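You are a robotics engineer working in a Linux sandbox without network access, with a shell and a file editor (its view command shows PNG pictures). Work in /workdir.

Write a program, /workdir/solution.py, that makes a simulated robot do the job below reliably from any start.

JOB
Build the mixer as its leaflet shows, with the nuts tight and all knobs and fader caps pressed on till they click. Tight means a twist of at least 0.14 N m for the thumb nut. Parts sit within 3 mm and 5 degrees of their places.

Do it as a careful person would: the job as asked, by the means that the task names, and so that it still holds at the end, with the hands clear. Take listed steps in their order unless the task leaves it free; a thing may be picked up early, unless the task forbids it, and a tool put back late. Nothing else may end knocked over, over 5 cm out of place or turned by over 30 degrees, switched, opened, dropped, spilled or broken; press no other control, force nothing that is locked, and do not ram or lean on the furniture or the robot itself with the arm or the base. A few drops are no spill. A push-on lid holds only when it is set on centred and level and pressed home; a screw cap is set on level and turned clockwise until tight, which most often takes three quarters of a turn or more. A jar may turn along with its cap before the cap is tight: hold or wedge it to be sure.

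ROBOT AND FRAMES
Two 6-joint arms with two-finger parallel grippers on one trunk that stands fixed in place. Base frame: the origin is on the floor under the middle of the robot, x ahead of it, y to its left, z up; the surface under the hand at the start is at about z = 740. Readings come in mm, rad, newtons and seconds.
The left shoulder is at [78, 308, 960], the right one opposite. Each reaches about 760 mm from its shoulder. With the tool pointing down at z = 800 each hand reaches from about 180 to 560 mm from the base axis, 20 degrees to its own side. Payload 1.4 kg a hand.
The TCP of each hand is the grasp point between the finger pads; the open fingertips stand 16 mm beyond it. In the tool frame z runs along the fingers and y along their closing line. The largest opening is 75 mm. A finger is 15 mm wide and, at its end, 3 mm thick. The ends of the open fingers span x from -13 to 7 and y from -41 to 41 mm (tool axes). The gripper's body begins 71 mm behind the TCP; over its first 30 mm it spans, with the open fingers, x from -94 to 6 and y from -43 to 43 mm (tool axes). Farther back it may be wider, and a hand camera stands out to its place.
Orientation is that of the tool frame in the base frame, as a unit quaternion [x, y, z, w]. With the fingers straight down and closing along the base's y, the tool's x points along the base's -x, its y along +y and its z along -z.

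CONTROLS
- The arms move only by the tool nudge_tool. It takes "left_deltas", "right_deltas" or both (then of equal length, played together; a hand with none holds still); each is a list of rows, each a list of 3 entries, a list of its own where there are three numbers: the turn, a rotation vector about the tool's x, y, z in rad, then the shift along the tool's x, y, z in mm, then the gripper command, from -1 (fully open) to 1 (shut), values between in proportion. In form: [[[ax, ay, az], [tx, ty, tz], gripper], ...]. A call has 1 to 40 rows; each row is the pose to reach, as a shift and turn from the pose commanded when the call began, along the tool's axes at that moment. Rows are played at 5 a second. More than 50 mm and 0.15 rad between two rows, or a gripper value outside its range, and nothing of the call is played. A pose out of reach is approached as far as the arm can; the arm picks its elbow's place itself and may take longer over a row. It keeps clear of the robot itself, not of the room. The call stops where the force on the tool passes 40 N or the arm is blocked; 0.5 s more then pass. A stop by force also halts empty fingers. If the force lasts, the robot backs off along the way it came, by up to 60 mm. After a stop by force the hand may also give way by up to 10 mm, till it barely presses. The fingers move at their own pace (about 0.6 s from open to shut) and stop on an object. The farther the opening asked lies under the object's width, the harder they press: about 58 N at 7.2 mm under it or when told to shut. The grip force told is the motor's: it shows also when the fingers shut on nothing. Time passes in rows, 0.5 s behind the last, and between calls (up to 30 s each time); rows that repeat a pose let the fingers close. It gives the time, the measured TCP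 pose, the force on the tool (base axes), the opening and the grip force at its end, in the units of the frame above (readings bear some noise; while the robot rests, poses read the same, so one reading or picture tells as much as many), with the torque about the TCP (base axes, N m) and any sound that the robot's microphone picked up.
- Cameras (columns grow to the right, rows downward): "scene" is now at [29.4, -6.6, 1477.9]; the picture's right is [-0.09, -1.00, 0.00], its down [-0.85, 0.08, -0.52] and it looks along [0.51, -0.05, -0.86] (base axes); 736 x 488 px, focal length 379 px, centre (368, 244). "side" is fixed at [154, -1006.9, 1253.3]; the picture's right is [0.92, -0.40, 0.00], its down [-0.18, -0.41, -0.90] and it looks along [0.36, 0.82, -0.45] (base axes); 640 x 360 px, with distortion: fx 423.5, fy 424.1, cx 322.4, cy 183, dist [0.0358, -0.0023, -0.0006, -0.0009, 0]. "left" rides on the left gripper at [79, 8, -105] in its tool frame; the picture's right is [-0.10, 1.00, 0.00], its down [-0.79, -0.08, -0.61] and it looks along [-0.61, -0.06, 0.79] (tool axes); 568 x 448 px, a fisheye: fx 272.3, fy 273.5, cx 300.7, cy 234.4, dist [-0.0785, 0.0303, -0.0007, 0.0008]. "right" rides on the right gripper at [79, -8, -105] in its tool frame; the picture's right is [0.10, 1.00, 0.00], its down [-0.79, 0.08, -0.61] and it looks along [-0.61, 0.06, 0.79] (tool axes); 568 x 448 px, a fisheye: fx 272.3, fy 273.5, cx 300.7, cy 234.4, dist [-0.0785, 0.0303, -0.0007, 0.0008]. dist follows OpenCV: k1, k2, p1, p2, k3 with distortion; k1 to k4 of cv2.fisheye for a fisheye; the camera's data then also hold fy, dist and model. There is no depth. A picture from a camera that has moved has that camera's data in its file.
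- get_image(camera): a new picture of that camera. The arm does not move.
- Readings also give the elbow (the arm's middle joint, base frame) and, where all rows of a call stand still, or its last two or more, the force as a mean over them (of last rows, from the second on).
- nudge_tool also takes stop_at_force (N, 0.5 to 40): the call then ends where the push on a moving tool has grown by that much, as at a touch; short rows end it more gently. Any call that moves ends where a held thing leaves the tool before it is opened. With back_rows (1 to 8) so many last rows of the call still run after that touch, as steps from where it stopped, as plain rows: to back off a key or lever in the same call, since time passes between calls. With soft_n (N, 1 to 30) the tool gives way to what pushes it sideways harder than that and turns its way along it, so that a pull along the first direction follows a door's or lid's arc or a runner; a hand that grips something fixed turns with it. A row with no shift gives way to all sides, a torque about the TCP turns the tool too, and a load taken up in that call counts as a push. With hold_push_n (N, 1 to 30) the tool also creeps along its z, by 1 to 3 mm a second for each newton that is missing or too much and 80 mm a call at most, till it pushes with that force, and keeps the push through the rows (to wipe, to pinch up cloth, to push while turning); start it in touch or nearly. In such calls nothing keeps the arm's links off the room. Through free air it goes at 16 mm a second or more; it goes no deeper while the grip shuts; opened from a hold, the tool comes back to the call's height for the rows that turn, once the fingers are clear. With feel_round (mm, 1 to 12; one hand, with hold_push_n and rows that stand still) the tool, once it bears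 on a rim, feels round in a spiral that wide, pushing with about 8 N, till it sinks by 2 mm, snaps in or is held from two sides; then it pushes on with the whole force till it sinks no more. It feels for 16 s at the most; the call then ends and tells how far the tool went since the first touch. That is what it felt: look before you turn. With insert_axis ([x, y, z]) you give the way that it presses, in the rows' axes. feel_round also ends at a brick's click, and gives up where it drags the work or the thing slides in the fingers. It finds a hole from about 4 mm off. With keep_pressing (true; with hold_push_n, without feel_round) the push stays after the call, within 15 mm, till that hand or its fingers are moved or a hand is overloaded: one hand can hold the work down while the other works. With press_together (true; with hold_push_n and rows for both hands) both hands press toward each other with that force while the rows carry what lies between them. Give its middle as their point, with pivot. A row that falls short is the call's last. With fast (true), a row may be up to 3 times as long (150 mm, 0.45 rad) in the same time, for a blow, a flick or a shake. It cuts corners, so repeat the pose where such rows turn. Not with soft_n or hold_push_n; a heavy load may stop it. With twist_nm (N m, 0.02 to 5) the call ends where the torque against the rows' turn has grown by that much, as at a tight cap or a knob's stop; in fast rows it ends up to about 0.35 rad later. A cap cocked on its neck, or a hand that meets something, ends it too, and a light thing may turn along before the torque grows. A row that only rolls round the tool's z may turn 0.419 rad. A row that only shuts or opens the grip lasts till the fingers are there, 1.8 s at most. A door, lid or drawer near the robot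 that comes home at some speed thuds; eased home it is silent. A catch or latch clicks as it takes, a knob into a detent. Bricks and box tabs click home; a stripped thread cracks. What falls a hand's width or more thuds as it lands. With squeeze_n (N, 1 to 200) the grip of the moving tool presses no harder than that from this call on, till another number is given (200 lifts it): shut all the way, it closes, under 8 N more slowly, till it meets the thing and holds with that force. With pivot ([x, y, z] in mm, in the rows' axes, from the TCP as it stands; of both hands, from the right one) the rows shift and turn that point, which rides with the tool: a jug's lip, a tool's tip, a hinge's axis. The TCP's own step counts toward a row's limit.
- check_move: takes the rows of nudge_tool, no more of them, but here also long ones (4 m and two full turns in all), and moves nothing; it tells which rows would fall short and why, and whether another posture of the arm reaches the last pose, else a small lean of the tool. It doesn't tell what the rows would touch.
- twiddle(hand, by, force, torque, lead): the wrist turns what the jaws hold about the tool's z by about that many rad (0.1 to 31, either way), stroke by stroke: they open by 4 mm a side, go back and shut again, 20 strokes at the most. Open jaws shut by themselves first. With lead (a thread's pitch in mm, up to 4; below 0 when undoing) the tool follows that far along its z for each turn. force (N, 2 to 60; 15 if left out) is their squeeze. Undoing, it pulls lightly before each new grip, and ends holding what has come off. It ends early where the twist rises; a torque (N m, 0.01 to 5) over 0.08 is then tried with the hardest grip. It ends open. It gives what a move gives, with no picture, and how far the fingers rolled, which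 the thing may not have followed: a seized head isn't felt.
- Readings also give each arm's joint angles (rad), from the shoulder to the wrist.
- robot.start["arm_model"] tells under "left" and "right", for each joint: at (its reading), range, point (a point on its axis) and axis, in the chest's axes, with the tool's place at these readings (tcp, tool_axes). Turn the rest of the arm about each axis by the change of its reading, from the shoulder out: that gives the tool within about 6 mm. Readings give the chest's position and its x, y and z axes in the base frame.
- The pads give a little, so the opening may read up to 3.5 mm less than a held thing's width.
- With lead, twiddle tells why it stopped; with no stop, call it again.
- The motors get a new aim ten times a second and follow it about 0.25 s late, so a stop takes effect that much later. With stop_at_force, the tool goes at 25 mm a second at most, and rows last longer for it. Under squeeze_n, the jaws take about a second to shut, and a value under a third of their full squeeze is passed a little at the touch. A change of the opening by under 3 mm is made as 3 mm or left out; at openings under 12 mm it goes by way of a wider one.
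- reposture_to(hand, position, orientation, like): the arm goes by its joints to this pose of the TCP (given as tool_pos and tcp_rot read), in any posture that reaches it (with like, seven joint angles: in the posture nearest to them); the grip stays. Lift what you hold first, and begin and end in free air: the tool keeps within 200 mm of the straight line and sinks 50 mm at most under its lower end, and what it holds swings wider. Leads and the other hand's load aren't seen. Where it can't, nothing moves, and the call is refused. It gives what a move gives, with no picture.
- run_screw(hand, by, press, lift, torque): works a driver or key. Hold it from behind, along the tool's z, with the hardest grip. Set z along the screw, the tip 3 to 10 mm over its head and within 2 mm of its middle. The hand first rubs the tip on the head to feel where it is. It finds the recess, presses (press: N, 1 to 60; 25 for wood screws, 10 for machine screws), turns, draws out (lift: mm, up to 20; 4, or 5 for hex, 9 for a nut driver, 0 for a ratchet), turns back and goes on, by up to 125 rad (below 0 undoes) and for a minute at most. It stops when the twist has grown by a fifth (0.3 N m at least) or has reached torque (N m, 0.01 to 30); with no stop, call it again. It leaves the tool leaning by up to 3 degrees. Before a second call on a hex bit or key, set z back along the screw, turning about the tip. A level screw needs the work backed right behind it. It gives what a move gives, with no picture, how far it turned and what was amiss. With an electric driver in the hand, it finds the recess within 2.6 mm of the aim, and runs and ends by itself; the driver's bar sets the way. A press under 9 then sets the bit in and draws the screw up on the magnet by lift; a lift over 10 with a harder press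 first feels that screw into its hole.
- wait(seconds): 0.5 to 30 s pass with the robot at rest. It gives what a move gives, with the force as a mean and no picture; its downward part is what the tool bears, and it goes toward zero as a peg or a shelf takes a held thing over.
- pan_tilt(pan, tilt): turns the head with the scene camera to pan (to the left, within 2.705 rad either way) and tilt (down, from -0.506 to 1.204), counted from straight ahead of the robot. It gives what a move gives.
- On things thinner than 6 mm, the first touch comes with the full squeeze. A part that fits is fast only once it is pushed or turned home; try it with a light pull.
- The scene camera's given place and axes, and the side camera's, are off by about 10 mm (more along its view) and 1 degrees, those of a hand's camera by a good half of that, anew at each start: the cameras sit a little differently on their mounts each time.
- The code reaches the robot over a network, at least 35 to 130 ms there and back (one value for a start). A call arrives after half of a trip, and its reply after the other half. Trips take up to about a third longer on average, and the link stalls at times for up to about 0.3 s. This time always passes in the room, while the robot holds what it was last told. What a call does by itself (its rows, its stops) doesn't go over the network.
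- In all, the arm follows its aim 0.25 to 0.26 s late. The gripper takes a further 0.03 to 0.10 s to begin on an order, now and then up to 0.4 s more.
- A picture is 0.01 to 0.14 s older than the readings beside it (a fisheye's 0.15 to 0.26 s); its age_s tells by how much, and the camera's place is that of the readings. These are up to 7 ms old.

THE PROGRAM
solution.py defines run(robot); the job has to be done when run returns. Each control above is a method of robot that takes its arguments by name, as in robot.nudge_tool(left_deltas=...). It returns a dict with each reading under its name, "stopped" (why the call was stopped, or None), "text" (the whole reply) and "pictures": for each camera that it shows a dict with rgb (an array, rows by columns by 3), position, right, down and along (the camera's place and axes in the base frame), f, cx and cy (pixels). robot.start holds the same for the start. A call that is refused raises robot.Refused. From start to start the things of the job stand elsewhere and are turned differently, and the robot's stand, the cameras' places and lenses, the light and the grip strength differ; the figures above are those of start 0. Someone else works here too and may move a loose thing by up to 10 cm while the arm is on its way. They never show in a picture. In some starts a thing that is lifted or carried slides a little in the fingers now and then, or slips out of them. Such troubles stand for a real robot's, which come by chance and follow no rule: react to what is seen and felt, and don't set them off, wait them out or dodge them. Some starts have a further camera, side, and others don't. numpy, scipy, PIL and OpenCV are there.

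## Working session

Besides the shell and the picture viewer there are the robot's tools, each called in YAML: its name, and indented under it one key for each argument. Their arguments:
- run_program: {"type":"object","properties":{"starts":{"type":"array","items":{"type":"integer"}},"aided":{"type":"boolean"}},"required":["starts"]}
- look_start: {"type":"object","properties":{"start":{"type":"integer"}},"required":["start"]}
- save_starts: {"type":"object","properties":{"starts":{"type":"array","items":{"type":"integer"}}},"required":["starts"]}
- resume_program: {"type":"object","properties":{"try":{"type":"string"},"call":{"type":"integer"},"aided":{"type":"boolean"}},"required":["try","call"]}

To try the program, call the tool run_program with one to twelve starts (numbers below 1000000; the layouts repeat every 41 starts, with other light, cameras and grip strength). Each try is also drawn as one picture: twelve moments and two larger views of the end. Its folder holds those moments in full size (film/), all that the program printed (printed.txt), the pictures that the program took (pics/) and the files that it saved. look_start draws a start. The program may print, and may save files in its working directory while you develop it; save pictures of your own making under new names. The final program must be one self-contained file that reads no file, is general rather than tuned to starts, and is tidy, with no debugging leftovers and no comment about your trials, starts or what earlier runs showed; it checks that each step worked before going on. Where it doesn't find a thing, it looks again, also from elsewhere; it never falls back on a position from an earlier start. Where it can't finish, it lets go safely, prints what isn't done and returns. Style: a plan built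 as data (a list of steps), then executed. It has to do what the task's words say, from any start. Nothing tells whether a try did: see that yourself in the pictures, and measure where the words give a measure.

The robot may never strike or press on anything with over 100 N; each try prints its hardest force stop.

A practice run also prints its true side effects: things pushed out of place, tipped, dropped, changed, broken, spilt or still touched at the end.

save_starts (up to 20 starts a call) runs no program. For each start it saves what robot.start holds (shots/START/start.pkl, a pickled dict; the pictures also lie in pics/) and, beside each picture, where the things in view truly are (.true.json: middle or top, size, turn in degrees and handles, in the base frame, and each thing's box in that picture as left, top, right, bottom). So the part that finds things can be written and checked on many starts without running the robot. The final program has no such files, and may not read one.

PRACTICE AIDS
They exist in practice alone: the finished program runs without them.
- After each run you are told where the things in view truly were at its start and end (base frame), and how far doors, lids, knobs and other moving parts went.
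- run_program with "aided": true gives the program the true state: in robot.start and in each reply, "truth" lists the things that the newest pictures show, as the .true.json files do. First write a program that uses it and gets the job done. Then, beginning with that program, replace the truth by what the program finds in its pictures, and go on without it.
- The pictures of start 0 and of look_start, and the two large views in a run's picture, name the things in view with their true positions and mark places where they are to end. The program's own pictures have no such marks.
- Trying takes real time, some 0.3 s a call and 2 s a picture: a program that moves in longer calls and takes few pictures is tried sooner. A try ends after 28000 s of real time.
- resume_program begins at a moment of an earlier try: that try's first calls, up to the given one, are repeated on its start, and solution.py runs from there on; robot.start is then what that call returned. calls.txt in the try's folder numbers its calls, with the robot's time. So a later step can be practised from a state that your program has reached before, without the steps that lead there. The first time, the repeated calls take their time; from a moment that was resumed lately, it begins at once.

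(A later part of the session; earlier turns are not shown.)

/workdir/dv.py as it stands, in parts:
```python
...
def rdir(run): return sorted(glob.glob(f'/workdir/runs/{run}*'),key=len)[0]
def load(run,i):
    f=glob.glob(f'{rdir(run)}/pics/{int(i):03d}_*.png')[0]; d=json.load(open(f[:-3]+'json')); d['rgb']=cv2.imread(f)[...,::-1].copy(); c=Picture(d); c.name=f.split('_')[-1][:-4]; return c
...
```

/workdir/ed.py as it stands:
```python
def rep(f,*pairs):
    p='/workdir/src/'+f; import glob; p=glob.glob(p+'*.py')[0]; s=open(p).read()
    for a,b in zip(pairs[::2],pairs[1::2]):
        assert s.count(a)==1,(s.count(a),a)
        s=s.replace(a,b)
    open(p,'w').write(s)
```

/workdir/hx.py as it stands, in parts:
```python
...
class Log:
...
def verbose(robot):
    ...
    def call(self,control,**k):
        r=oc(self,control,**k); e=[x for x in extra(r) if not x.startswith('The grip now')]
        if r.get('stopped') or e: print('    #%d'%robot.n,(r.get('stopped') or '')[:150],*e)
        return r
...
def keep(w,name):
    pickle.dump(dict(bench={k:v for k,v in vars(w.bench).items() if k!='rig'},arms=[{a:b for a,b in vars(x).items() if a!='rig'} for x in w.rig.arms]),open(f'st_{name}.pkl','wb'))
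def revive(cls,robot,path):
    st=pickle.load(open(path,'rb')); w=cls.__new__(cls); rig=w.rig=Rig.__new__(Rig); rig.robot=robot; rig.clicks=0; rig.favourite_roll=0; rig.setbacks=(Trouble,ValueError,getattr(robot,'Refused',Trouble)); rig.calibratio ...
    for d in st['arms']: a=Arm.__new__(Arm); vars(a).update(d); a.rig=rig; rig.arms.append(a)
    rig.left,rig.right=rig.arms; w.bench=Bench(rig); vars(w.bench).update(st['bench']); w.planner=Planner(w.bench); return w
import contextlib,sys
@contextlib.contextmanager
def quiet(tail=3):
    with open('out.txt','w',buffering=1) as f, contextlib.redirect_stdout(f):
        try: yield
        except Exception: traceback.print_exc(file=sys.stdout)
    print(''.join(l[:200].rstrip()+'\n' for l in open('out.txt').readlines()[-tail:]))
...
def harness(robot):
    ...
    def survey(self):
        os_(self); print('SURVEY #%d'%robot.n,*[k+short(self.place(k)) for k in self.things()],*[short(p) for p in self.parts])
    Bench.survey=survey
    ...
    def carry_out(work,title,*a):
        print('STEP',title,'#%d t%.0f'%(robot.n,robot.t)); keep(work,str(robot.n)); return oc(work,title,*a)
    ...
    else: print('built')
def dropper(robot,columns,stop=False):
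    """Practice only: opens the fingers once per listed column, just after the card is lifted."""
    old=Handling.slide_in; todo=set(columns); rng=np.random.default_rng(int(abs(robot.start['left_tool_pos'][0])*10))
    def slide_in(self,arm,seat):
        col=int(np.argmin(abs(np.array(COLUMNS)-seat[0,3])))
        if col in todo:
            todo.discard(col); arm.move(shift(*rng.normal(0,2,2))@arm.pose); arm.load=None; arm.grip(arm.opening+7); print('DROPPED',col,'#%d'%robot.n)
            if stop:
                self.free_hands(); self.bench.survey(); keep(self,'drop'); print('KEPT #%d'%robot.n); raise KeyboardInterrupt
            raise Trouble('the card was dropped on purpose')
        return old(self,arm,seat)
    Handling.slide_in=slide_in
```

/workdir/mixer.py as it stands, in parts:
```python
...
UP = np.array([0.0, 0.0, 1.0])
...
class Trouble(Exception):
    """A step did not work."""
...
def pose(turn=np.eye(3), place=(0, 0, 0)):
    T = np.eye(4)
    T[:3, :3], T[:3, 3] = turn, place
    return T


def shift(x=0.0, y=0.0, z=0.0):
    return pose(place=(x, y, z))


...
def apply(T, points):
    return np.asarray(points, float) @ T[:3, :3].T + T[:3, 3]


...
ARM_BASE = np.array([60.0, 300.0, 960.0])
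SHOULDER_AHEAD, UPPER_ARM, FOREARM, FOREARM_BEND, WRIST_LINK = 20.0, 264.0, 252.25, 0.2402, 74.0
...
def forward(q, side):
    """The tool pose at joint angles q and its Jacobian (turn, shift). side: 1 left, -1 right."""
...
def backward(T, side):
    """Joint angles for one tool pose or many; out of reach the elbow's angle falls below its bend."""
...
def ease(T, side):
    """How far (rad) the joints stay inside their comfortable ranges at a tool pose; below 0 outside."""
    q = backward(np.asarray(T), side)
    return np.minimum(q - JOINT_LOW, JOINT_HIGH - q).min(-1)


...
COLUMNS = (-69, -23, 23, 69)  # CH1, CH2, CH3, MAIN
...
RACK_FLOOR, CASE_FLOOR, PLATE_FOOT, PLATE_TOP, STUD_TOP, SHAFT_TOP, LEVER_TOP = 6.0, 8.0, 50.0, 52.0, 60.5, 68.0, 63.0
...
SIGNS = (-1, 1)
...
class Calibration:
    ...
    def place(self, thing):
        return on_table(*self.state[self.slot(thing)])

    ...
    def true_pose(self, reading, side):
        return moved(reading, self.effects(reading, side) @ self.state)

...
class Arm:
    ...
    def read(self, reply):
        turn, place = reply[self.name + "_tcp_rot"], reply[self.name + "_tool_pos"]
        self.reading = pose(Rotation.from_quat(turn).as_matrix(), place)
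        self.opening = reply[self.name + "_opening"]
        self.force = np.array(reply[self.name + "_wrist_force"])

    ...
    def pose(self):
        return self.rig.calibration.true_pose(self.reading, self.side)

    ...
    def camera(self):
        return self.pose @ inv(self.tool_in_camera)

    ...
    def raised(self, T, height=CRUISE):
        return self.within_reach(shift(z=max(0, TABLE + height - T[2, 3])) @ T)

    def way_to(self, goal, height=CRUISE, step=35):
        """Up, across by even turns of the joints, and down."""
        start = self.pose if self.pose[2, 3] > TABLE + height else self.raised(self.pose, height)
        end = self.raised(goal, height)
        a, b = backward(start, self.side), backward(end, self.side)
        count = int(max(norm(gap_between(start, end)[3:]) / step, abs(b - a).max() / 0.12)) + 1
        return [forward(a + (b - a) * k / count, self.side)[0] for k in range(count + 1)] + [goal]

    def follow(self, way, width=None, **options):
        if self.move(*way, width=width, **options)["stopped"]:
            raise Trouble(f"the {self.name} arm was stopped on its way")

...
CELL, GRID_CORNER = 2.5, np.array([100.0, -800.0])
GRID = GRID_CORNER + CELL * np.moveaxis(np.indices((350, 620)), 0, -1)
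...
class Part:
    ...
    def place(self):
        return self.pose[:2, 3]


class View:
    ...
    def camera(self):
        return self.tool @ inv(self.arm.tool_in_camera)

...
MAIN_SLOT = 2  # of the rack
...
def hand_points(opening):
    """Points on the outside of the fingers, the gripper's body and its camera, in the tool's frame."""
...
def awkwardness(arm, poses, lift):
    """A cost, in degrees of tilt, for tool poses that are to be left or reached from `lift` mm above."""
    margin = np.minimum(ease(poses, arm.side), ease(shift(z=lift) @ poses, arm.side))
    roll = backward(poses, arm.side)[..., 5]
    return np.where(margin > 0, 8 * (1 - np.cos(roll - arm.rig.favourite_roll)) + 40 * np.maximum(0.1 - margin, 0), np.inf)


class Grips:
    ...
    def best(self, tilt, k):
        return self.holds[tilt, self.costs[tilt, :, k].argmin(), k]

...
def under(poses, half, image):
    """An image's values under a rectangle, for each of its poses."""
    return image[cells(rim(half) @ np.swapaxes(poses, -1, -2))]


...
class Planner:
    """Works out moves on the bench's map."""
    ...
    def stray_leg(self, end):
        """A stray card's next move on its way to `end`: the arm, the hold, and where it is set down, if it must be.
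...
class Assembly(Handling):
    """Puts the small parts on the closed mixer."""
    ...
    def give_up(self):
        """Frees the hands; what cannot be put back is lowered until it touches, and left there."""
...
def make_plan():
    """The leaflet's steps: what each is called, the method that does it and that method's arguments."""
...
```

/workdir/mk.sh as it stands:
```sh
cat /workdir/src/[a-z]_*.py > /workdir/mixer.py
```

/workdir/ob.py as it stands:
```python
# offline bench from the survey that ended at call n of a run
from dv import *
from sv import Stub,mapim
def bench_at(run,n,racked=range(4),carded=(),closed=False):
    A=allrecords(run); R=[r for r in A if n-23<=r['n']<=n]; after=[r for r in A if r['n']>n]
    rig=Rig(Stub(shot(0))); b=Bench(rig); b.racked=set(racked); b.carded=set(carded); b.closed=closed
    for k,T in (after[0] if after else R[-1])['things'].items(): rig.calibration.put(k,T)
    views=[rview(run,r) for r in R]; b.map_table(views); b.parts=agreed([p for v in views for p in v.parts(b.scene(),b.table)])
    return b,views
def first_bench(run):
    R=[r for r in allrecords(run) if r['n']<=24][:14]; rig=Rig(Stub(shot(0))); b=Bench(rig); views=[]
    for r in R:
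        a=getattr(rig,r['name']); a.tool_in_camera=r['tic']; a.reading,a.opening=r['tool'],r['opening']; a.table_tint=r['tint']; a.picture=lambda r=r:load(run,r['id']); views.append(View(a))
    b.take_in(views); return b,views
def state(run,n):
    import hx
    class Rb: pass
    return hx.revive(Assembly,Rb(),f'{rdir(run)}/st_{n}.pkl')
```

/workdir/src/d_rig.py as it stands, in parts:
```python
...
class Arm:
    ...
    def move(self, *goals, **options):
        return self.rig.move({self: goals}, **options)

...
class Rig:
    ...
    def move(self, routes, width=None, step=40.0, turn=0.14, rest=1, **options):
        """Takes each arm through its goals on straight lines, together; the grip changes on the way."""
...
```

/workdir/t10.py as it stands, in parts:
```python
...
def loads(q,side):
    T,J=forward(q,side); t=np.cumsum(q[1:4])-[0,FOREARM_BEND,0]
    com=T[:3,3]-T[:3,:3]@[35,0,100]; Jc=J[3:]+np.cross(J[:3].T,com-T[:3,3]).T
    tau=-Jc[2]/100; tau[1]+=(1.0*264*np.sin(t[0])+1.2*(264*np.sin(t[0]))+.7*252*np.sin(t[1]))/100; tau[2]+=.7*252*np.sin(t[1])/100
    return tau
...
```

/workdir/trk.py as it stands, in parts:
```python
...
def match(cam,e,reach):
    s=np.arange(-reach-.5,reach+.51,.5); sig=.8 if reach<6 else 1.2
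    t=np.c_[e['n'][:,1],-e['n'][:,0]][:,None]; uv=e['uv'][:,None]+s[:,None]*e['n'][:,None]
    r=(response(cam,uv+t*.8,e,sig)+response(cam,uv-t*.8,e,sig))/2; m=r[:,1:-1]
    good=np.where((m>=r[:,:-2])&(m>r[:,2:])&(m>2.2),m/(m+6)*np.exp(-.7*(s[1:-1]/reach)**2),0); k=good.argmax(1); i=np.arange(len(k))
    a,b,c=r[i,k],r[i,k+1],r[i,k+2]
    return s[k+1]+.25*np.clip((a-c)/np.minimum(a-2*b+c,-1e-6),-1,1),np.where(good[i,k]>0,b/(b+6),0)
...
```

View /workdir/v/a.png

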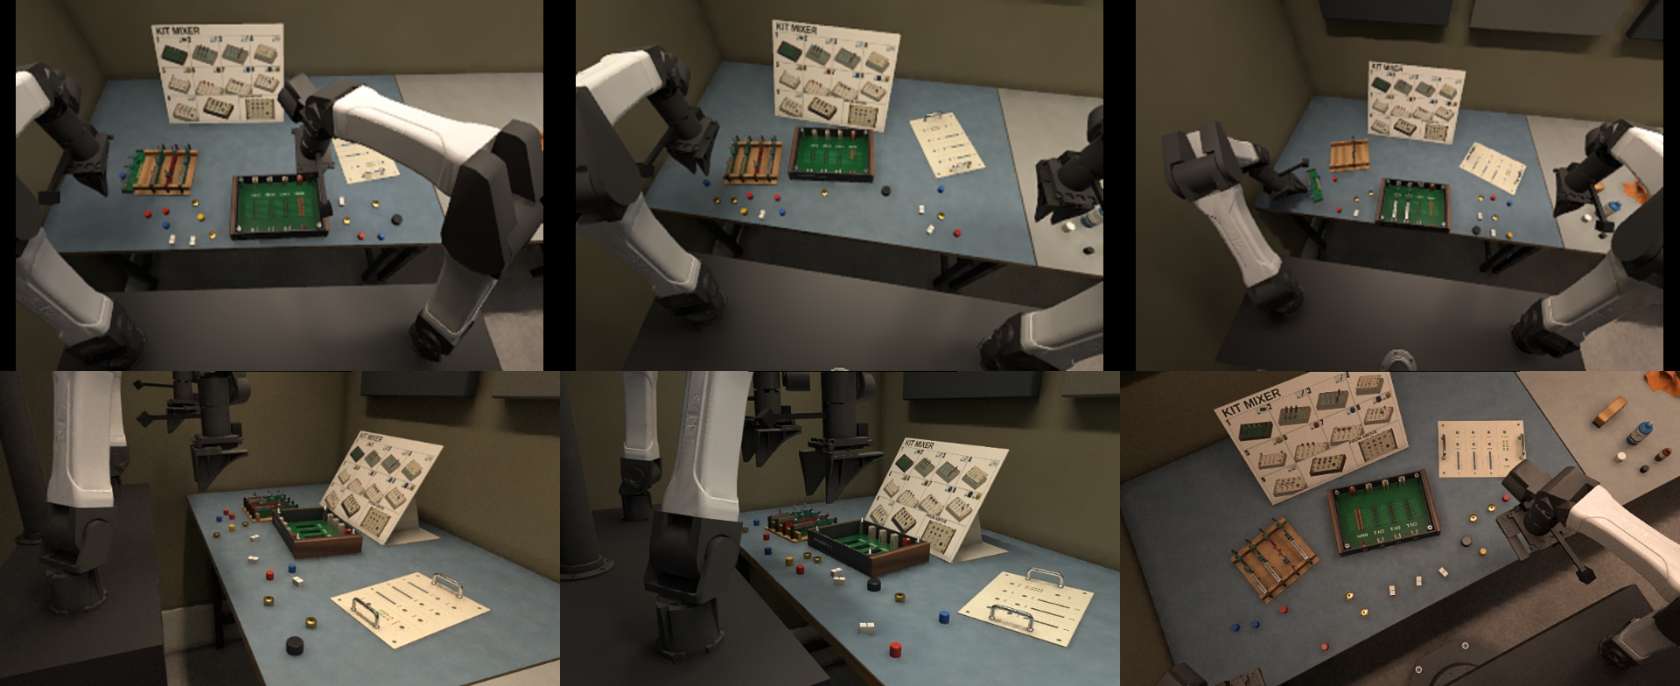

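```bash
cd /workdir && cat > t66.py <<'E'
from ob import *
import hx
def joints(q,side):
    across = np.array([-np.sin(q[0]), np.cos(q[0]), 0]); out = np.cross(across, UP)
    pitches = np.cumsum(q[1:4]) - [0, FOREARM_BEND, 0]
    links = np.outer(np.sin(pitches), out) + np.outer(np.cos(pitches), UP)
    return np.cumsum([ARM_BASE*[1,side,1], SHOULDER_AHEAD * out, *(links * [[UPPER_ARM], [FOREARM], [WRIST_LINK]])], 0)
if __name__=='__main__':
  for run,st,ns in(('047_start49',125,(219,243,267)),('047_start50',155,(200,201,202)),('047_start51',335,(467,468,470,484,487,489))):
    w=state(run,st); low=w.bench.low; L={json.loads(l)['n']:json.loads(l) for l in open(rdir(run)+'/log.jsonl')}
    print(run,'edge y at x',[(x,GRID[0,np.nonzero(low[int((x-100)/CELL)])[0].max(),1]) for x in(200,300,400,500,600)])
    for n in ns:
        r=L[n]['r']; T=pose(Rotation.from_quat(r['left_tcp_rot']).as_matrix(),r['left_tool_pos']); q=backward(T,1); P=joints(q,1); Tt=w.rig.calibration.true_pose(T,1)
        hp=apply(Tt,hand_points(15))
        print(n,'tcp',T[:3,3].round(),'true',Tt[:3,3].round(),'q',q,'elbow',P[2].round(),'w1',P[3].round(),'w2',P[4].round(),'hand ymax %.0f'%hp[:,1].max())
E
python3 t66.py; grep -l "leant" runs/0[34]*/out.txt
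```

```text
047_start49 edge y at x [(200, np.float64(747.5)), (300, np.float64(747.5)), (400, np.float64(747.5)), (500, np.float64(747.5)), (600, np.float64(747.5))]
219 tcp [395. 535. 869.] true [378. 538. 873.] q [ 0.84  0.79  1.29  1.23  1.91 -1.19] elbow [ 198.  455. 1146.] w1 [ 359.  636. 1080.] w2 [ 351.  627. 1007.] hand ymax 690
243 tcp [400. 520. 896.] true [383. 524. 900.] q [ 0.84  0.79  1.23  1.31  2.05 -0.95] elbow [ 198.  455. 1146.] w1 [ 361.  640. 1093.] w2 [ 352.  629. 1020.] hand ymax 684
267 tcp [394. 519. 884.] true [377. 524. 887.] q [ 0.83  0.8   1.24  1.28  2.02 -0.78] elbow [ 201.  455. 1143.] w1 [ 367.  637. 1086.] w2 [ 358.  627. 1013.] hand ymax 676
047_start50 edge y at x [(200, np.float64(700.0)), (300, np.float64(700.0)), (400, np.float64(700.0)), (500, np.float64(700.0)), (600, np.float64(700.0))]
200 tcp [391. 582. 903.] true [389. 582. 904.] q [0.88 0.48 1.6  0.82 2.28 1.29] elbow [ 151.  410. 1194.] w1 [ 305.  598. 1127.] w2 [ 317.  611. 1055.] hand ymax 671
201 tcp [392. 581. 902.] true [389. 582. 903.] q [0.88 0.49 1.6  0.82 2.28 1.29] elbow [ 151.  411. 1193.] w1 [ 306.  598. 1126.] w2 [ 317.  611. 1054.] hand ymax 671
202 tcp [483. 571. 825.] true [485. 573. 827.] q [ 0.43  0.7   1.62  0.28  0.96 -0.72] elbow [ 234.  379. 1161.] w1 [ 434.  470. 1037.] w2 [468. 486. 974.] hand ymax 601
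047_start51 edge y at x [(200, np.float64(645.0)), (300, np.float64(645.0)), (400, np.float64(645.0)), (500, np.float64(642.5)), (600, np.float64(640.0))]
runs/041_start12/out.txt
runs/047_start49/out.txt
runs/047_start50/out.txt
runs/047_start51/out.txtTraceback (most recent call last):
  File "/workdir/t66.py", line 13, in <module>
    r=L[n]['r']; T=pose(Rotation.from_quat(r['left_tcp_rot']).as_matrix(),r['left_tool_pos']); q=backward(T,1); P=joints(q,1); Tt=w.rig.calibration.true_pose(T,1)
                                           ~^^^^^^^^^^^^^^^^
KeyError: 'left_tcp_rot'
```

```bash
cd /workdir && sed -i "s/r=L\[n\]\['r'\];/r=L[n]['r'] if 'left_tcp_rot' in L[n]['r'] else L[n-1]['r'];/" t66.py && python3 t66.py | tail -7; grep "leant" runs/041_start12/out.txt | cut -c1-200; grep -h "hardest press" runs/0[34][0-9]*/out.txt | wc -l; cat > t67.py <<'E'
from t66 import *
# closest approach of the left wrist to the mapped left edge in earlier runs
for d in sorted(glob.glob('runs/03[79]_*')+glob.glob('runs/04[07]_*')):
    sts=sorted(int(f.split('_')[-1][:-4]) for f in glob.glob(d+'/st_[0-9]*.pkl'))
    if len(sts)<2: continue
    w=state(d[5:],sts[1]); low=w.bench.low; row=np.nonzero(low[120])[0]; e=GRID[0,row.max(),1]; e2=GRID[0,row.min(),1]; best=(0,0); b2=0
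    for l in open(d+'/log.jsonl'):
        j=json.loads(l); r=j['r']
        if 'left_tcp_rot' not in r: continue
        T=pose(Rotation.from_quat(r['left_tcp_rot']).as_matrix(),r['left_tool_pos']); P=joints(backward(T,1),1); best=max(best,(P[3:,1].max(),j['n']))
        T=pose(Rotation.from_quat(r['right_tcp_rot']).as_matrix(),r['right_tool_pos']); P=joints(backward(T,-1),-1); b2=min(b2,P[3:,1].min())
    print(d[5:],'edge %.0f wrist %.0f gap %.0f at %d | right edge %.0f gap %.0f'%(e,best[0],e-best[0],best[1],e2,b2-e2))
E
python3 t67.py
```

```text
047_start51 edge y at x [(200, np.float64(645.0)), (300, np.float64(645.0)), (400, np.float64(645.0)), (500, np.float64(642.5)), (600, np.float64(640.0))]
467 tcp [429. 442. 790.] true [433. 434. 781.] q [ 0.78  0.94  1.72  0.66  2.49 -1.24] elbow [ 226.  463. 1116.] w1 [346. 580. 927.] w2 [337. 572. 855.] hand ymax 608
468 tcp [429. 443. 794.] true [433. 434. 785.] q [ 0.78  0.97  1.66  0.75  2.51 -1.2 ] elbow [ 229.  468. 1109.] w1 [352. 589. 925.] w2 [339. 577. 853.] hand ymax 611
470 tcp [430. 445. 791.] true [434. 436. 782.] q [ 0.78  0.98  1.65  0.74  2.51 -1.2 ] elbow [ 229.  469. 1107.] w1 [351. 590. 923.] w2 [339. 578. 850.] hand ymax 612
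484 tcp [428. 443. 795.] true [432. 434. 786.] q [ 0.79  0.97  1.67  0.75  2.53 -1.21] elbow [ 228.  469. 1109.] w1 [348. 589. 922.] w2 [336. 577. 851.] hand ymax 610
487 tcp [426. 439. 795.] true [429. 430. 786.] q [ 0.78  1.    1.61  0.84  2.53 -1.17] elbow [ 232.  471. 1102.] w1 [356. 594. 920.] w2 [340. 578. 850.] hand ymax 608
489 tcp [427. 438. 809.] true [430. 429. 800.] q [ 0.78  0.98  1.6   0.9   2.52 -1.13] elbow [ 230.  467. 1108.] w1 [360. 595. 933.] w2 [343. 578. 864.] hand ymax 608
    #1 stopped in row 24 (left hand): the arm was blocked; the commanded pose is now the measured one the left forearm leant on something, up to 16 N
41
037_start11 edge 550 wrist 455 gap 95 at 0 | right edge -660 gap 228
037_start17 edge 658 wrist 453 gap 205 at 595 | right edge -555 gap 120
037_start41 edge 512 wrist 419 gap 94 at 6 | right edge -700 gap 90
037_start6 edge 658 wrist 444 gap 214 at 0 | right edge -558 gap 139
037_start8 edge 748 wrist 476 gap 272 at 0 | right edge -490 gap 43
037_start9 edge 698 wrist 534 gap 164 at 101 | right edge -510 gap 91
039_start11 edge 550 wrist 455 gap 95 at 0 | right edge -660 gap 122
039_start14 edge 602 wrist 499 gap 104 at 588 | right edge -610 gap 118
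039_start15 edge 650 wrist 469 gap 181 at 0 | right edge -558 gap 116
039_start18 edge 670 wrist 506 gap 164 at 320 | right edge -555 gap 134
039_start19 edge 648 wrist 506 gap 142 at 630 | right edge -575 gap 157
039_start20 edge 698 wrist 438 gap 260 at 249 | right edge -508 gap 73
039_start22 edge 675 wrist 447 gap 228 at 0 | right edge -550 gap 101
039_start23 edge 650 wrist 512 gap 138 at 367 | right edge -572 gap 156
039_start6 edge 658 wrist 444 gap 214 at 0 | right edge -555 gap 103
040_start12 edge 600 wrist 420 gap 180 at 6 | right edge -632 gap 171
040_start13 edge 538 wrist 443 gap 95 at 289 | right edge -765 gap 287
040_start15 edge 650 wrist 469 gap 181 at 0 | right edge -558 gap 139
040_start2 edge 650 wrist 458 gap 192 at 0 | right edge -578 gap 159
040_start21 edge 645 wrist 423 gap 222 at 164 | right edge -568 gap 149
040_start3 edge 748 wrist 460 gap 288 at 0 | right edge -505 gap 87
040_start7 edge 598 wrist 442 gap 156 at 0 | right edge -615 gap 196
040_start9 edge 700 wrist 550 gap 150 at 116 | right edge -508 gap 88
047_start47 edge 655 wrist 584 gap 71 at 535 | right edge -560 gap 129
047_start48 edge 600 wrist 471 gap 129 at 94 | right edge -612 gap 170
047_start49 edge 748 wrist 640 gap 108 at 243 | right edge -500 gap 49
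047_start50 edge 700 wrist 611 gap 89 at 201 | right edge -510 gap 69
047_start51 edge 648 wrist 600 gap 47 at 495 | right edge -562 gap 125
047_start52 edge 555 wrist 471 gap 84 at 203 | right edge -662 gap 222
```

```bash
cd /workdir && cat ed.py && sed -n '1,/^class Arm/p' src/d_rig.py | head -90 && cat > e1.py <<'E'
from ed import rep
rep('d','''        self.trim, self.table_tint, self.load = np.zeros(6), None, None
''','''        self.trim, self.table_tint, self.load = np.zeros(6), None, None
        self.table_side = np.inf  # how far out the table ends on this arm's side; a wall may stand there
''',
'''    def within_reach(self, T):
        """The pose T, drawn back towards the shoulder if the arm cannot take it with ease."""
        inward''','''    def room_aside(self, poses):
        """How far the gripper, its camera and the wrist's motor stay within the table's side, for one tool pose or many."""
        points = self.side * (HAND_CORNERS @ np.swapaxes(poses, -1, -2))[..., 1]
        wrist = poses[..., :2, 3] - poses[..., :2, :3] @ TCP_FROM_WRIST - ARM_BASE[:2] * [1, self.side]
        motor = ARM_BASE[1] + 35 + self.side * wrist[..., 1] * (1 + 70 / norm(wrist, axis=-1))
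        return self.table_side - np.maximum(points.max(-1), motor)

    def off_the_wall(self, T):
        return shift(y=self.side * min(self.room_aside(T) - 15, 0)) @ T

    def within_reach(self, T):
        """The pose T, drawn back towards the shoulder if the arm cannot take it with ease."""
        T = self.off_the_wall(T)
        inward''',
'''        return [forward(a + (b - a) * k / count, self.side)[0] for k in range(count + 1)] + [goal]''',
'''        return [self.off_the_wall(forward(a + (b - a) * k / count, self.side)[0]) for k in range(count + 1)] + [goal]''',
'''            if k or not known:
                self.move(goal)
''','''            if (k or not known) and "blocked" in (self.move(goal)["stopped"] or ""):
                raise Trouble(f"the {self.name} arm is blocked")
''',
'''class Arm:''','''class Arm:''')
rep('g','''    margin = np.minimum(ease(poses, arm.side), ease(shift(z=lift) @ poses, arm.side))
''','''    margin = np.minimum(ease(poses, arm.side), ease(shift(z=lift) @ poses, arm.side)) * (arm.room_aside(poses) > 35)
''',
'''                           for x in range(340, 700, 40) for y in range(140, 700, 40) for yaw in range(0, 360, 20)])
        stands = stands[(under(stands, (55, 100), relief) == 0).all(-1) & under(stands, (55, 90), self.bench.table).all(-1)]
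''','''                           for x in range(340, 700, 40) for y in range(-20, 700, 40) for yaw in range(0, 360, 20)])
        room = cv2.distanceTransform(((relief == 0) & self.bench.table).astype(np.uint8), cv2.DIST_L2, 5) * CELL
        stands = stands[under(stands, (5, 55), room).min(-1) > 42]
''')
rep('f','''        low |= ~np.logical_or''','''        for arm in self.rig.arms:
            arm.table_side = (GRID[self.table][:, 1] * arm.side).max()
        low |= ~np.logical_or''')
E
python3 e1.py; grep -n "^FINGER\b" -B2 -A16 src/c_models.py
```

```text
def rep(f,*pairs):
    p='/workdir/src/'+f; import glob; p=glob.glob(p+'*.py')[0]; s=open(p).read()
    for a,b in zip(pairs[::2],pairs[1::2]):
        assert s.count(a)==1,(s.count(a),a)
        s=s.replace(a,b)
    open(p,'w').write(s)
# ---------------------------------------------------------------- the robot

LOOSE = (0.2, 0.2, 0.2, 50, 50, 50)
FULL_OPENING = 75.0
CRUISE = 130.0  # the height over the table at which the TCP clears everything of the kit
TRIM_LIMIT = np.array([0.1, 0.1, 0.1, 15, 15, 15])
BACKDROP = ([box((-5e3, 5e3), (-5e3, 5e3), (900, 910), (120, 125, 130), (120, 125, 130), tracked=False)], np.eye(4))


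class Calibration:
    """A Kalman filter for the errors of both arms' readings and the places of the large things."""

    ARM_SPREAD = np.array([0.03, 0.03, 0.04, 0.06, 0.04, 0.05, 0.002, 0.006, 0.012, 0.012, 0.004, 0.008])
    NOISE = np.diag([0.004, 0.004, 0.003, 1.2, 1.2, 1.0]) ** 2
    THINGS = ("case", "rack", "plate")

    def __init__(self):
        self.state = np.zeros(2 * len(self.ARM_SPREAD) + 3 * len(self.THINGS))
        self.covariance = np.diag(np.r_[self.ARM_SPREAD, self.ARM_SPREAD, np.ones(3 * len(self.THINGS))] ** 2)
        for side in SIGNS:  # the fingertips are only some millimetres from where they are read
            self.update(self.effects(hand_pose((420, 200 * side, 850), 0, 0), side)[3:], np.zeros(3), 25 * np.eye(3))

    def update(self, H, surprise, noise):
        S = H @ self.covariance @ H.T + noise
        if surprise @ np.linalg.solve(S, surprise) > 60:
            return False
        gain = self.covariance @ H.T @ inv(S)
        self.state += gain @ surprise
        self.covariance -= gain @ S @ gain.T
        return True

    def slot(self, thing):
        first = 2 * len(self.ARM_SPREAD) + 3 * self.THINGS.index(thing)
        return slice(first, first + 3)

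    def place(self, thing):
        return on_table(*self.state[self.slot(thing)])

    def put(self, thing, T, spread=30.0):
        slot = self.slot(thing)
        self.state[slot] = *T[:2, 3], yaw_of(T)
        self.covariance[slot], self.covariance[:, slot] = 0, 0
        self.covariance[slot, slot] = np.diag([spread, spread, spread / 200]) ** 2

    def loosen(self, thing, spread):
        slot = self.slot(thing)
        self.covariance[slot, slot] += np.diag([spread, spread, spread / 150]) ** 2

    def effects(self, reading, side):
        """How joint offsets, sag under the arm's weight and a leaning base would move the tool."""
        q = backward(reading, side)
        J = forward(q, side)[1]
        lever = -(J[5] + np.cross(J[:3].T, reading[:3, :3] @ [-35, 0, -100])[:, 2]) / 100
        lever[1:3] += np.array([5.8 * np.sin(q[1]), 0]) + 1.8 * np.sin(q[1] + q[2] - FOREARM_BEND)
        arm = reading[:3, 3] - ARM_BASE * [1, side, 1]
        H, first = np.zeros((6, len(self.state))), len(self.ARM_SPREAD) * (side < 0)
        H[:, first:first + len(self.ARM_SPREAD)] = np.c_[J, (J * lever)[:, 1:5],
                                                         np.vstack([np.eye(3), np.cross(np.eye(3), arm).T])[:, :2]]
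        return H

    def true_pose(self, reading, side):
        return moved(reading, self.effects(reading, side) @ self.state)

    def reading_for(self, T, side):
        reading = T
        for _ in range(4):
            reading = moved(T, -self.effects(reading, side) @ self.state)
        return reading

    def learn(self, thing, reading, side, thing_in_tool, height=0.0):
        """Takes in one sighting; says whether it agreed with what is known."""
        place, slot = self.place(thing) @ shift(z=height), self.slot(thing)
        seen = place @ inv(thing_in_tool)
        surprise = gap_between(self.true_pose(reading, side), seen)
        H = self.effects(reading, side)
        H[3:5, slot][:, :2] = -np.eye(2)
        H[:, slot.stop - 1] = -np.r_[UP, np.cross(UP, seen[:3, 3] - place[:3, 3])]
        return self.update(H, surprise, self.NOISE)


class Load:
    """What a hand holds: its model, its pose in the tool's frame and the range of its width in the fingers."""

    def __init__(self, kind, solids, hold, least, most):
        self.kind, self.solids, self.pose, self.least, self.most = kind, solids, inv(hold), least, most


class Arm:
129-
130-# A finger's sections from tip to root, in the tool's frame: z, x from, x to, y from, y to.
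131:FINGER = ((16, -4.7, 7.2, 0, 2.6), (-8.9, -24.8, 6.5, 0.3, 7.4), (-48, -65.8, 7.2, 4.2, 22.9), (-70, -80, 7, 4, 24))
132-
133-
134-def finger_model(opening):
135-    solids = []
136-    for s in SIGNS:
137-        rings = [[(x, s * (opening / 2 + y), z) for x, y in ((x0, y0), (x1, y0), (x1, y1), (0.3 * x0 + 0.7 * x1, y1))]
138-                 for z, x0, x1, y0, y1 in FINGER]
139-        solids += [Solid(rings[k + 1], rings[k], (30, 30, 32), (30, 30, 32), tracked=k < 2) for k in range(3)]
140-    return solids
141-
142-
```

```bash
cd /workdir && cat > e1.py <<'E'
from ed import rep
rep('g',''' * (arm.room_aside(poses) > 35)
''','''
''','''    return np.where(margin > 0, 8 * (1 - np.cos(roll - arm.rig.favourite_roll)) + 40 * np.maximum(0.1 - margin, 0), np.inf)''',
'''    costs = 8 * (1 - np.cos(roll - arm.rig.favourite_roll)) + 40 * np.maximum(0.1 - margin, 0)
    return np.where((margin > 0) & (arm.room_aside(poses) > 35), costs, np.inf)''')
rep('c','''(-70, -80, 7, 4, 24))
''','''(-70, -80, 7, 4, 24))
# The outermost points of the gripper's body and of its camera.
HAND_CORNERS = np.array([(x, s * y, z, 1) for x, y, z in ((-97, 46, -68), (9, 46, -68), (112, 24, -119)) for s in SIGNS])
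''')
s=open('hx.py').read()
s=s.replace("w.planner=Planner(w.bench); return w","w.planner=Planner(w.bench)\n    for a in rig.arms:\n        if not hasattr(a,'table_side'): a.table_side=(GRID[w.bench.table][:,1]*a.side).max()\n    return w")
open('hx.py','w').write(s)
E
python3 e1.py; sh mk.sh; cat > t68.py <<'E'
from ob import *
import time,re
def desc(T): return '%s ypr%s'%(apply(T,(0,0,30)).round(),Rotation.from_matrix(T[:3,:3]).as_euler('ZXY',degrees=True).round())
for s in range(47,53):
    run=f'047_start{s}'; st=None; col=None
    for l in open(rdir(run)+'/out.txt'):
        m=re.match(r'STEP .* #(\d+)',l)
        if m: st=int(m[1])
        if l.startswith('DROPPED'): col=int(l.split()[1]); first=True
        m=re.match(r'LEG #(\d+) \[(.*?)\] ypr\[(.*?)\]',l)
        if m and first:
            first=False; w=state(run,st); b=w.bench
            b.racked.remove(MAIN_SLOT if col==3 else min(b.racked-{MAIN_SLOT}))
            R=Rotation.from_euler('ZXY',[float(x) for x in m[3].split()],degrees=True).as_matrix(); b.stray=pose(R,[float(x) for x in m[2].split()])@shift(z=-30)
            end=b.place('case')@shift(COLUMNS[col],0,CASE_FLOOR); out=f'{s} {col} side {w.rig.left.table_side:.0f} '+desc(b.stray); t=time.time()
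            try:
                for k in range(4):
                    arm,h,rest=w.planner.stray_leg(end)
                    if rest is None: break
                    out+=' -> '+desc(rest); b.stray=rest
            except Trouble as e: out+=' '+str(e)
            print(out,'%.0fs'%(time.time()-t))
E
python3 t68.py
```

```text
47 0 side 655 [588. 392. 760.] ypr[-115.    9.  -86.] -> [460. 500. 746.] ypr[100.   0. -90.] -> [380. 460. 770.] ypr[-60.   0.   0.] 2s
47 1 side 655 [603. 318. 783.] ypr[-92.  -8.   2.] 0s
47 2 side 652 [598. 227. 788.] ypr[-90.  -9.   1.] 0s
47 3 side 655 [588. 234. 765.] ypr[-100.    1.   89.] -> [380. 460. 770.] ypr[-60.   0.   0.] 1s
48 0 side 600 [573. 361. 774.] ypr[-93.   1.   1.] 0s
48 1 side 598 [563. 316. 785.] ypr[-93.   9.   1.] 0s
48 2 side 595 [570. 246. 788.] ypr[-93.   0. -47.] -> [500. 460. 770.] ypr[-100.    0.    0.] 1s
48 3 side 595 [551. 269. 785.] ypr[-93.   8.   0.] 0s
49 0 side 732 [534. 497. 747.] ypr[-92.   1. -88.] -> [380. 500. 746.] ypr[-40.   0. -90.] -> [420. 540. 770.] ypr[-60.   0.   0.] 2s
50 0 side 700 [493. 424. 788.] ypr[-82.  -0.  45.] -> [580. 220. 770.] ypr[-60.   0.   0.] 1s
51 0 side 648 [632. 376. 775.] ypr[-76.   1.   0.] 0s
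51 1 side 645 [630. 368. 772.] ypr[-78.  -2. -90.] -> [460. 500. 770.] ypr[-60.   0.   0.] 1s
51 2 side 645 [673. 196. 748.] ypr[-76.   0.  89.] -> [460. 500. 746.] ypr[-60.   0.  90.] -> [460. 460. 770.] ypr[-20.   0.   0.] 1s
52 0 side 558 [594. 344. 749.] ypr[-95.   0. -89.] -> [500. 460. 746.] ypr[ 20.   0. -90.] -> [460. 380. 770.] ypr[-80.   0.   0.] 1s
52 1 side 552 [585. 277. 770.] ypr[-94.  -0. -89.] -> [500. 420. 770.] ypr[-100.    0.    0.] 1s
52 2 side 555 [576. 158. 778.] ypr[-96.  -0.   1.] 1s
52 3 side 555 [581. 201. 779.] ypr[-96.  -0.   0.] 0s
```

```bash
cd /workdir && cat > e1.py <<'E'
from ed import rep
rep('f','''(GRID[self.table][:, 1] * arm.side).max()''','''(GRID[self.table & (GRID[..., 0] < 560)][:, 1] * arm.side).max()''')
s=open('hx.py').read()
s=s.replace("def dropper(robot,columns,stop=False):","def dropper(robot,columns,stop=False,later=()):")
s=s.replace("todo.discard(col); arm.move(","""todo.discard(col)
            if col in later:
                way=arm.way_to(arm.raised(self.bench.place('case')@seat@inv(arm.load.pose)),step=15); arm.follow(way[:rng.integers(2,len(way)+1)])
            arm.move(""")
s=s.replace("print('DROPPED',col,'#%d'%robot.n)","print('DROPPED',col,'#%d'%robot.n,arm.pose[:3,3].round())")
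s=s.replace("""        if r.get('stopped') or e:""","""        e=[x for x in e if not x.startswith('hardest press')]
        if r.get('stopped') or e:""")
s=s.replace("""        os_(self); print('SURVEY""","""        try: os_(self)
        finally: keep(type('W',(),dict(bench=self,rig=self.rig)),'s%d'%robot.n)
        print('SURVEY""")
open('hx.py','w').write(s)
E
python3 e1.py; sh mk.sh; cat > solution.py <<'E'
import sys; sys.path.insert(0,'/workdir')
from hx import *
def run(robot):
  with quiet(1):
    robot=harness(robot); dropper(robot,[0,1,2,3],later=[2,3]); w=Assembly(robot)
    for step in make_plan()[:5]:
        if not M.carry_out(w,*step): w.give_up(); print('GAVE UP',step[0]); break
    else: print('cards done')
E
cat > legs.sh <<'E'
for d in runs/$1_*; do echo "== $d"; grep -E "^(LEG|DROPPED|card of|main card|case in|GAVE|Traceback)|leant" $d/out.txt | grep -v "on purpose" | cut -c1-150; done
E
```

```text
(no output)
```

run_program:
  starts: [49,50,51,53,54,55]
  aided: true

```text
start 49: the program ran to its end; ended at 882 s after 556 calls; force stops 0; side effects: none; picture: runs/048_start49/film.png
truly, at the start (base frame, mm): mixer case middle [592.0, 95.0, 770.0], turned -96.0 degrees; channel card middle [548.0, 423.0, 776.0], turned -92.0 degrees; channel card middle [543.0, 292.0, 776.0], turned -92.0 degrees; channel card middle [547.0, 379.0, 776.0], turned -92.0 degrees; main card middle [545.0, 335.0, 776.0], turned -92.0 degrees; faceplate middle [625.0, -300.0, 758.0], turned -171.0 degrees; thumb nut middle [329.0, 186.0, 746.0], turned -136.0 degrees; thumb nut middle [430.0, 249.0, 746.0], turned -151.0 degrees; thumb nut middle [363.0, -207.0, 746.0], turned 138.0 degrees; thumb nut middle [414.0, -304.0,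 746.0], turned -113.0 degrees; red knob middle [397.0, 386.0, 749.0], turned 121.0 degrees; red knob middle [406.0, 334.0, 749.0], turned -97.0 degrees; red knob middle [398.0, -108.0, 749.0], turned 54.0 degrees; blue knob middle [528.0, 484.0, 749.0], turned 55.0 degrees; blue knob middle [458.0, -90.0, 749.0], turned -149.0 degrees; blue knob middle [362.0, 325.0, 749.0], turned 37.0 degrees
truly, at the end (base frame, mm): mixer case middle [409.0, -8.0, 770.0], turned -89.0 degrees; channel card middle [408.0, 61.0, 778.0], turned -89.0 degrees; channel card middle [409.0, -31.0, 778.0], turned -89.0 degrees; channel card middle [409.0, 15.0, 778.0], turned -89.0 degrees; main card middle [410.0, -77.0, 778.0], turned -90.0 degrees; faceplate middle [625.0, -300.0, 758.0], turned -171.0 degrees; thumb nut middle [329.0, 186.0, 746.0], turned -136.0 degrees; thumb nut middle [430.0, 249.0, 746.0], turned -151.0 degrees; thumb nut middle [363.0, -207.0, 746.0], turned 138.0 degrees; thumb nut middle [414.0, -304.0, 746.0], turned -113.0 degrees; red knob middle [397.0, 386.0, 749.0], turned 121.0 degrees; red knob middle [406.0, 334.0, 749.0], turned -97.0 degrees; red knob middle [313.0, -242.0, 749.0], turned 27.0 degrees; blue knob middle [532.0, 506.0, 749.0], turned 28.0 degrees; blue knob middle [421.0, -202.0, 749.0], turned -164.0 degrees; blue knob middle [362.0, 325.0, 749.0], turned 37.0 degrees
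cards done

start 50: the program ran to its end; ended at 518 s after 312 calls; force stops 0; side effects: none; picture: runs/048_start50/film.png
truly, at the start (base frame, mm): mixer case middle [557.0, 115.0, 770.0], turned -84.0 degrees; channel card middle [491.0, 445.0, 776.0], turned -82.0 degrees; channel card middle [509.0, 314.0, 776.0], turned -82.0 degrees; channel card middle [497.0, 401.0, 776.0], turned -82.0 degrees; main card middle [503.0, 357.0, 776.0], turned -82.0 degrees; faceplate middle [679.0, -276.0, 758.0], turned 22.0 degrees; thumb nut middle [345.0, 452.0, 746.0], turned 29.0 degrees; thumb nut middle [413.0, 159.0, 746.0], turned -102.0 degrees; thumb nut middle [421.0, 119.0, 746.0], turned -56.0 degrees; thumb nut middle [470.0, -146.0, 746.0], turned -62.0 degrees; red knob middle [375.0, 353.0, 749.0], turned -33.0 degrees; red knob middle [357.0, 79.0, 749.0], turned -118.0 degrees; red knob middle [351.0, -290.0, 749.0], turned -15.0 degrees; blue knob middle [399.0, 510.0, 749.0], turned 29.0 degrees; blue knob middle [487.0, -250.0, 749.0], turned -30.0 degrees; blue knob middle [338.0, 237.0, 749.0], turned -21.0 degrees
truly, at the end (base frame, mm): mixer case middle [408.0, 9.0, 770.0], turned -86.0 degrees; channel card middle [466.0, 578.0, 746.0], turned -70.0 degrees; channel card middle [509.0, 314.0, 776.0], turned -82.0 degrees; channel card middle [497.0, 401.0, 776.0], turned -82.0 degrees; main card middle [503.0, 357.0, 776.0], turned -82.0 degrees; faceplate middle [679.0, -276.0, 758.0], turned 22.0 degrees; thumb nut middle [345.0, 452.0, 746.0], turned 29.0 degrees; thumb nut middle [383.0, 265.0, 746.0], turned -42.0 degrees; thumb nut middle [326.0, 503.0, 746.0], turned 65.0 degrees; thumb nut middle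 [458.0, -186.0, 746.0], turned -55.0 degrees; red knob middle [375.0, 353.0, 749.0], turned -33.0 degrees; red knob middle [320.0, -335.0, 749.0], turned 122.0 degrees; red knob middle [351.0, -290.0, 749.0], turned -15.0 degrees; blue knob middle [399.0, 510.0, 749.0], turned 29.0 degrees; blue knob middle [487.0, -250.0, 749.0], turned -30.0 degrees; blue knob middle [338.0, 237.0, 749.0], turned -21.0 degrees
GAVE UP card of channel 1

start 51: the program ran to its end; ended at 707 s after 443 calls; force stops 0; side effects: none; picture: runs/048_start51/film.png
truly, at the start (base frame, mm): mixer case middle [622.0, 4.0, 770.0], turned 76.0 degrees; channel card middle [627.0, 383.0, 776.0], turned -75.0 degrees; channel card middle [661.0, 255.0, 776.0], turned -75.0 degrees; channel card middle [639.0, 340.0, 776.0], turned -75.0 degrees; main card middle [650.0, 298.0, 776.0], turned -75.0 degrees; faceplate middle [673.0, -339.0, 758.0], turned -117.0 degrees; thumb nut middle [406.0, 168.0, 746.0], turned -79.0 degrees; thumb nut middle [463.0, 183.0, 746.0], turned -93.0 degrees; thumb nut middle [499.0, -210.0, 746.0], turned 146.0 degrees; thumb nut middle [501.0, -269.0, 746.0], turned -100.0 degrees; red knob middle [375.0, 292.0, 749.0], turned -67.0 degrees; red knob middle [508.0, 349.0, 749.0], turned -15.0 degrees; red knob middle [508.0, -319.0, 749.0], turned 105.0 degrees; blue knob middle [507.0, 429.0, 749.0], turned 22.0 degrees; blue knob middle [492.0, -382.0, 749.0], turned -76.0 degrees; blue knob middle [523.0, 476.0, 749.0], turned -145.0 degrees
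truly, at the end (base frame, mm): mixer case middle [429.0, 2.0, 770.0], turned -89.0 degrees; channel card middle [428.0, 72.0, 778.0], turned -89.0 degrees; channel card middle [662.0, 254.0, 776.0], turned -75.0 degrees; channel card middle [453.0, 502.0, 746.0], turned 31.0 degrees; main card middle [651.0, 296.0, 776.0], turned -75.0 degrees; faceplate middle [673.0, -339.0, 758.0], turned -117.0 degrees; thumb nut middle [366.0, 357.0, 746.0], turned -52.0 degrees; thumb nut middle [430.0, 223.0, 746.0], turned -93.0 degrees; thumb nut middle [499.0, -210.0, 746.0], turned 146.0 degrees; thumb nut middle [501.0, -269.0, 746.0], turned -100.0 degrees; red knob middle [375.0, 292.0, 749.0], turned -67.0 degrees; red knob middle [508.0, 349.0, 749.0], turned -15.0 degrees; red knob middle [508.0, -319.0, 749.0], turned 105.0 degrees; blue knob middle [507.0, 429.0, 749.0], turned 22.0 degrees; blue knob middle [492.0, -382.0, 749.0], turned -76.0 degrees; blue knob middle [523.0, 476.0, 749.0], turned -145.0 degrees
GAVE UP card of channel 2

start 53: the program ran to its end; ended at 808 s after 510 calls; force stops 0; side effects: none; picture: runs/048_start53/film.png
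truly, at the start (base frame, mm): mixer case middle [557.0, -74.0, 770.0], turned -88.0 degrees; channel card middle [522.0, 289.0, 776.0], turned -85.0 degrees; channel card middle [534.0, 157.0, 776.0], turned -85.0 degrees; channel card middle [526.0, 245.0, 776.0], turned -85.0 degrees; main card middle [530.0, 201.0, 776.0], turned -85.0 degrees; faceplate middle [552.0, -402.0, 758.0], turned -111.0 degrees; thumb nut middle [377.0, 110.0, 746.0], turned -3.0 degrees; thumb nut middle [385.0, 226.0, 746.0], turned 6.0 degrees; thumb nut middle [425.0, -152.0, 746.0], turned 141.0 degrees; thumb nut middle [385.0, -428.0, 746.0], turned -53.0 degrees; red knob middle [328.0, -131.0, 749.0], turned -41.0 degrees; red knob middle [335.0, 232.0, 749.0], turned -178.0 degrees; red knob middle [344.0, -357.0, 749.0], turned 55.0 degrees; blue knob middle [379.0, 338.0, 749.0], turned 106.0 degrees; blue knob middle [347.0, 56.0, 749.0], turned 17.0 degrees; blue knob middle [391.0, 38.0, 749.0], turned 29.0 degrees
truly, at the end (base frame, mm): mixer case middle [412.0, -37.0, 770.0], turned -96.0 degrees; channel card middle [420.0, 32.0, 778.0], turned -96.0 degrees; channel card middle [402.0, 0.0, 809.0], turned -72.0 degrees; channel card middle [414.0, -15.0, 778.0], turned -96.0 degrees; main card middle [530.0, 200.0, 776.0], turned -85.0 degrees; faceplate middle [552.0, -402.0, 758.0], turned -111.0 degrees; thumb nut middle [333.0, 367.0, 746.0], turned 39.0 degrees; thumb nut middle [385.0, 226.0, 746.0], turned 6.0 degrees; thumb nut middle [385.0, -250.0, 746.0], turned 66.0 degrees; thumb nut middle [385.0, -428.0, 746.0], turned -53.0 degrees; red knob middle [331.0, -414.0, 749.0], turned -86.0 degrees; red knob middle [335.0, 232.0, 749.0], turned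 -178.0 degrees; red knob middle [344.0, -357.0, 749.0], turned 55.0 degrees; blue knob middle [379.0, 338.0, 749.0], turned 106.0 degrees; blue knob middle [388.0, 289.0, 749.0], turned 62.0 degrees; blue knob middle [328.0, 293.0, 749.0], turned 59.0 degrees
GAVE UP card of channel 3

start 54: the program ran to its end; ended at 591 s after 368 calls; force stops 0; side effects: none; picture: runs/048_start54/film.png
truly, at the start (base frame, mm): mixer case middle [631.0, -100.0, 770.0], turned -95.0 degrees; channel card middle [648.0, 297.0, 776.0], turned -124.0 degrees; channel card middle [573.0, 188.0, 776.0], turned -124.0 degrees; channel card middle [623.0, 261.0, 776.0], turned -124.0 degrees; main card middle [598.0, 225.0, 776.0], turned -124.0 degrees; faceplate middle [679.0, -403.0, 758.0], turned -13.0 degrees; thumb nut middle [433.0, 85.0, 746.0], turned 173.0 degrees; thumb nut middle [499.0, 53.0, 746.0], turned -138.0 degrees; thumb nut middle [402.0, -206.0, 746.0], turned -174.0 degrees; thumb nut middle [398.0, -135.0, 746.0], turned 178.0 degrees; red knob middle [451.0, 154.0, 749.0], turned 100.0 degrees; red knob middle [451.0, -194.0, 749.0], turned -59.0 degrees; red knob middle [408.0, -30.0, 749.0], turned 132.0 degrees; blue knob middle [426.0, 217.0, 749.0], turned 159.0 degrees; blue knob middle [446.0, 22.0, 749.0], turned -101.0 degrees; blue knob middle [389.0, 276.0, 749.0], turned 137.0 degrees
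truly, at the end (base frame, mm): mixer case middle [447.0, -4.0, 770.0], turned -93.0 degrees; channel card middle [681.0, 342.0, 746.0], turned -133.0 degrees; channel card middle [573.0, 188.0, 776.0], turned -124.0 degrees; channel card middle [623.0, 261.0, 776.0], turned -124.0 degrees; main card middle [598.0, 225.0, 776.0], turned -124.0 degrees; faceplate middle [679.0, -403.0, 758.0], turned -13.0 degrees; thumb nut middle [451.0, 272.0, 746.0], turned -157.0 degrees; thumb nut middle [374.0, 391.0, 746.0], turned -3.0 degrees; thumb nut middle [365.0, -212.0, 746.0], turned -175.0 degrees; thumb nut middle [412.0, -342.0, 746.0], turned 144.0 degrees; red knob middle [374.0, 330.0, 749.0], turned 115.0 degrees; red knob middle [370.0, -313.0, 749.0], turned -74.0 degrees; red knob middle [371.0, -373.0, 749.0], turned 72.0 degrees; blue knob middle [426.0, 217.0, 749.0], turned 159.0 degrees; blue knob middle [375.0, 198.0, 749.0], turned -116.0 degrees; blue knob middle [389.0, 276.0, 749.0], turned 137.0 degrees
GAVE UP card of channel 1

start 55: the program ran to its end; ended at 560 s after 355 calls; force stops 0; side effects: none; picture: runs/048_start55/film.png
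truly, at the start (base frame, mm): mixer case middle [591.0, -18.0, 770.0], turned -89.0 degrees; channel card middle [602.0, 341.0, 776.0], turned -93.0 degrees; channel card middle [595.0, 210.0, 776.0], turned -93.0 degrees; channel card middle [600.0, 297.0, 776.0], turned -93.0 degrees; main card middle [597.0, 253.0, 776.0], turned -93.0 degrees; faceplate middle [661.0, -390.0, 758.0], turned -13.0 degrees; thumb nut middle [405.0, 239.0, 746.0], turned 139.0 degrees; thumb nut middle [427.0, 94.0, 746.0], turned 152.0 degrees; thumb nut middle [427.0, -247.0, 746.0], turned -167.0 degrees; thumb nut middle [464.0, -291.0, 746.0], turned 12.0 degrees; red knob middle [398.0, 407.0, 749.0], turned -84.0 degrees; red knob middle [356.0, -1.0, 749.0], turned 70.0 degrees; red knob middle [464.0, -235.0, 749.0], turned 6.0 degrees; blue knob middle [568.0, 410.0, 749.0], turned 68.0 degrees; blue knob middle [472.0, 140.0, 749.0], turned -5.0 degrees; blue knob middle [486.0, 185.0, 749.0], turned -85.0 degrees
truly, at the end (base frame, mm): mixer case middle [436.0, -3.0, 770.0], turned -91.0 degrees; channel card middle [437.0, 66.0, 778.0], turned -91.0 degrees; channel card middle [459.0, 1.0, 801.0], turned -91.0 degrees; channel card middle [436.0, 20.0, 778.0], turned -91.0 degrees; main card middle [597.0, 251.0, 776.0], turned -93.0 degrees; faceplate middle [661.0, -390.0, 758.0], turned -13.0 degrees; thumb nut middle [405.0, 239.0, 746.0], turned 139.0 degrees; thumb nut middle [359.0, 277.0, 746.0], turned -178.0 degrees; thumb nut middle [427.0, -247.0, 746.0], turned -167.0 degrees; thumb nut middle [464.0, -291.0, 746.0], turned 12.0 degrees; red knob middle [398.0, 407.0, 749.0], turned -84.0 degrees; red knob middle [365.0, -201.0, 749.0], turned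 40.0 degrees; red knob middle [464.0, -235.0, 749.0], turned 6.0 degrees; blue knob middle [568.0, 410.0, 749.0], turned 68.0 degrees; blue knob middle [357.0, 336.0, 749.0], turned -36.0 degrees; blue knob middle [486.0, 185.0, 749.0], turned -85.0 degrees
GAVE UP card of channel 3
```

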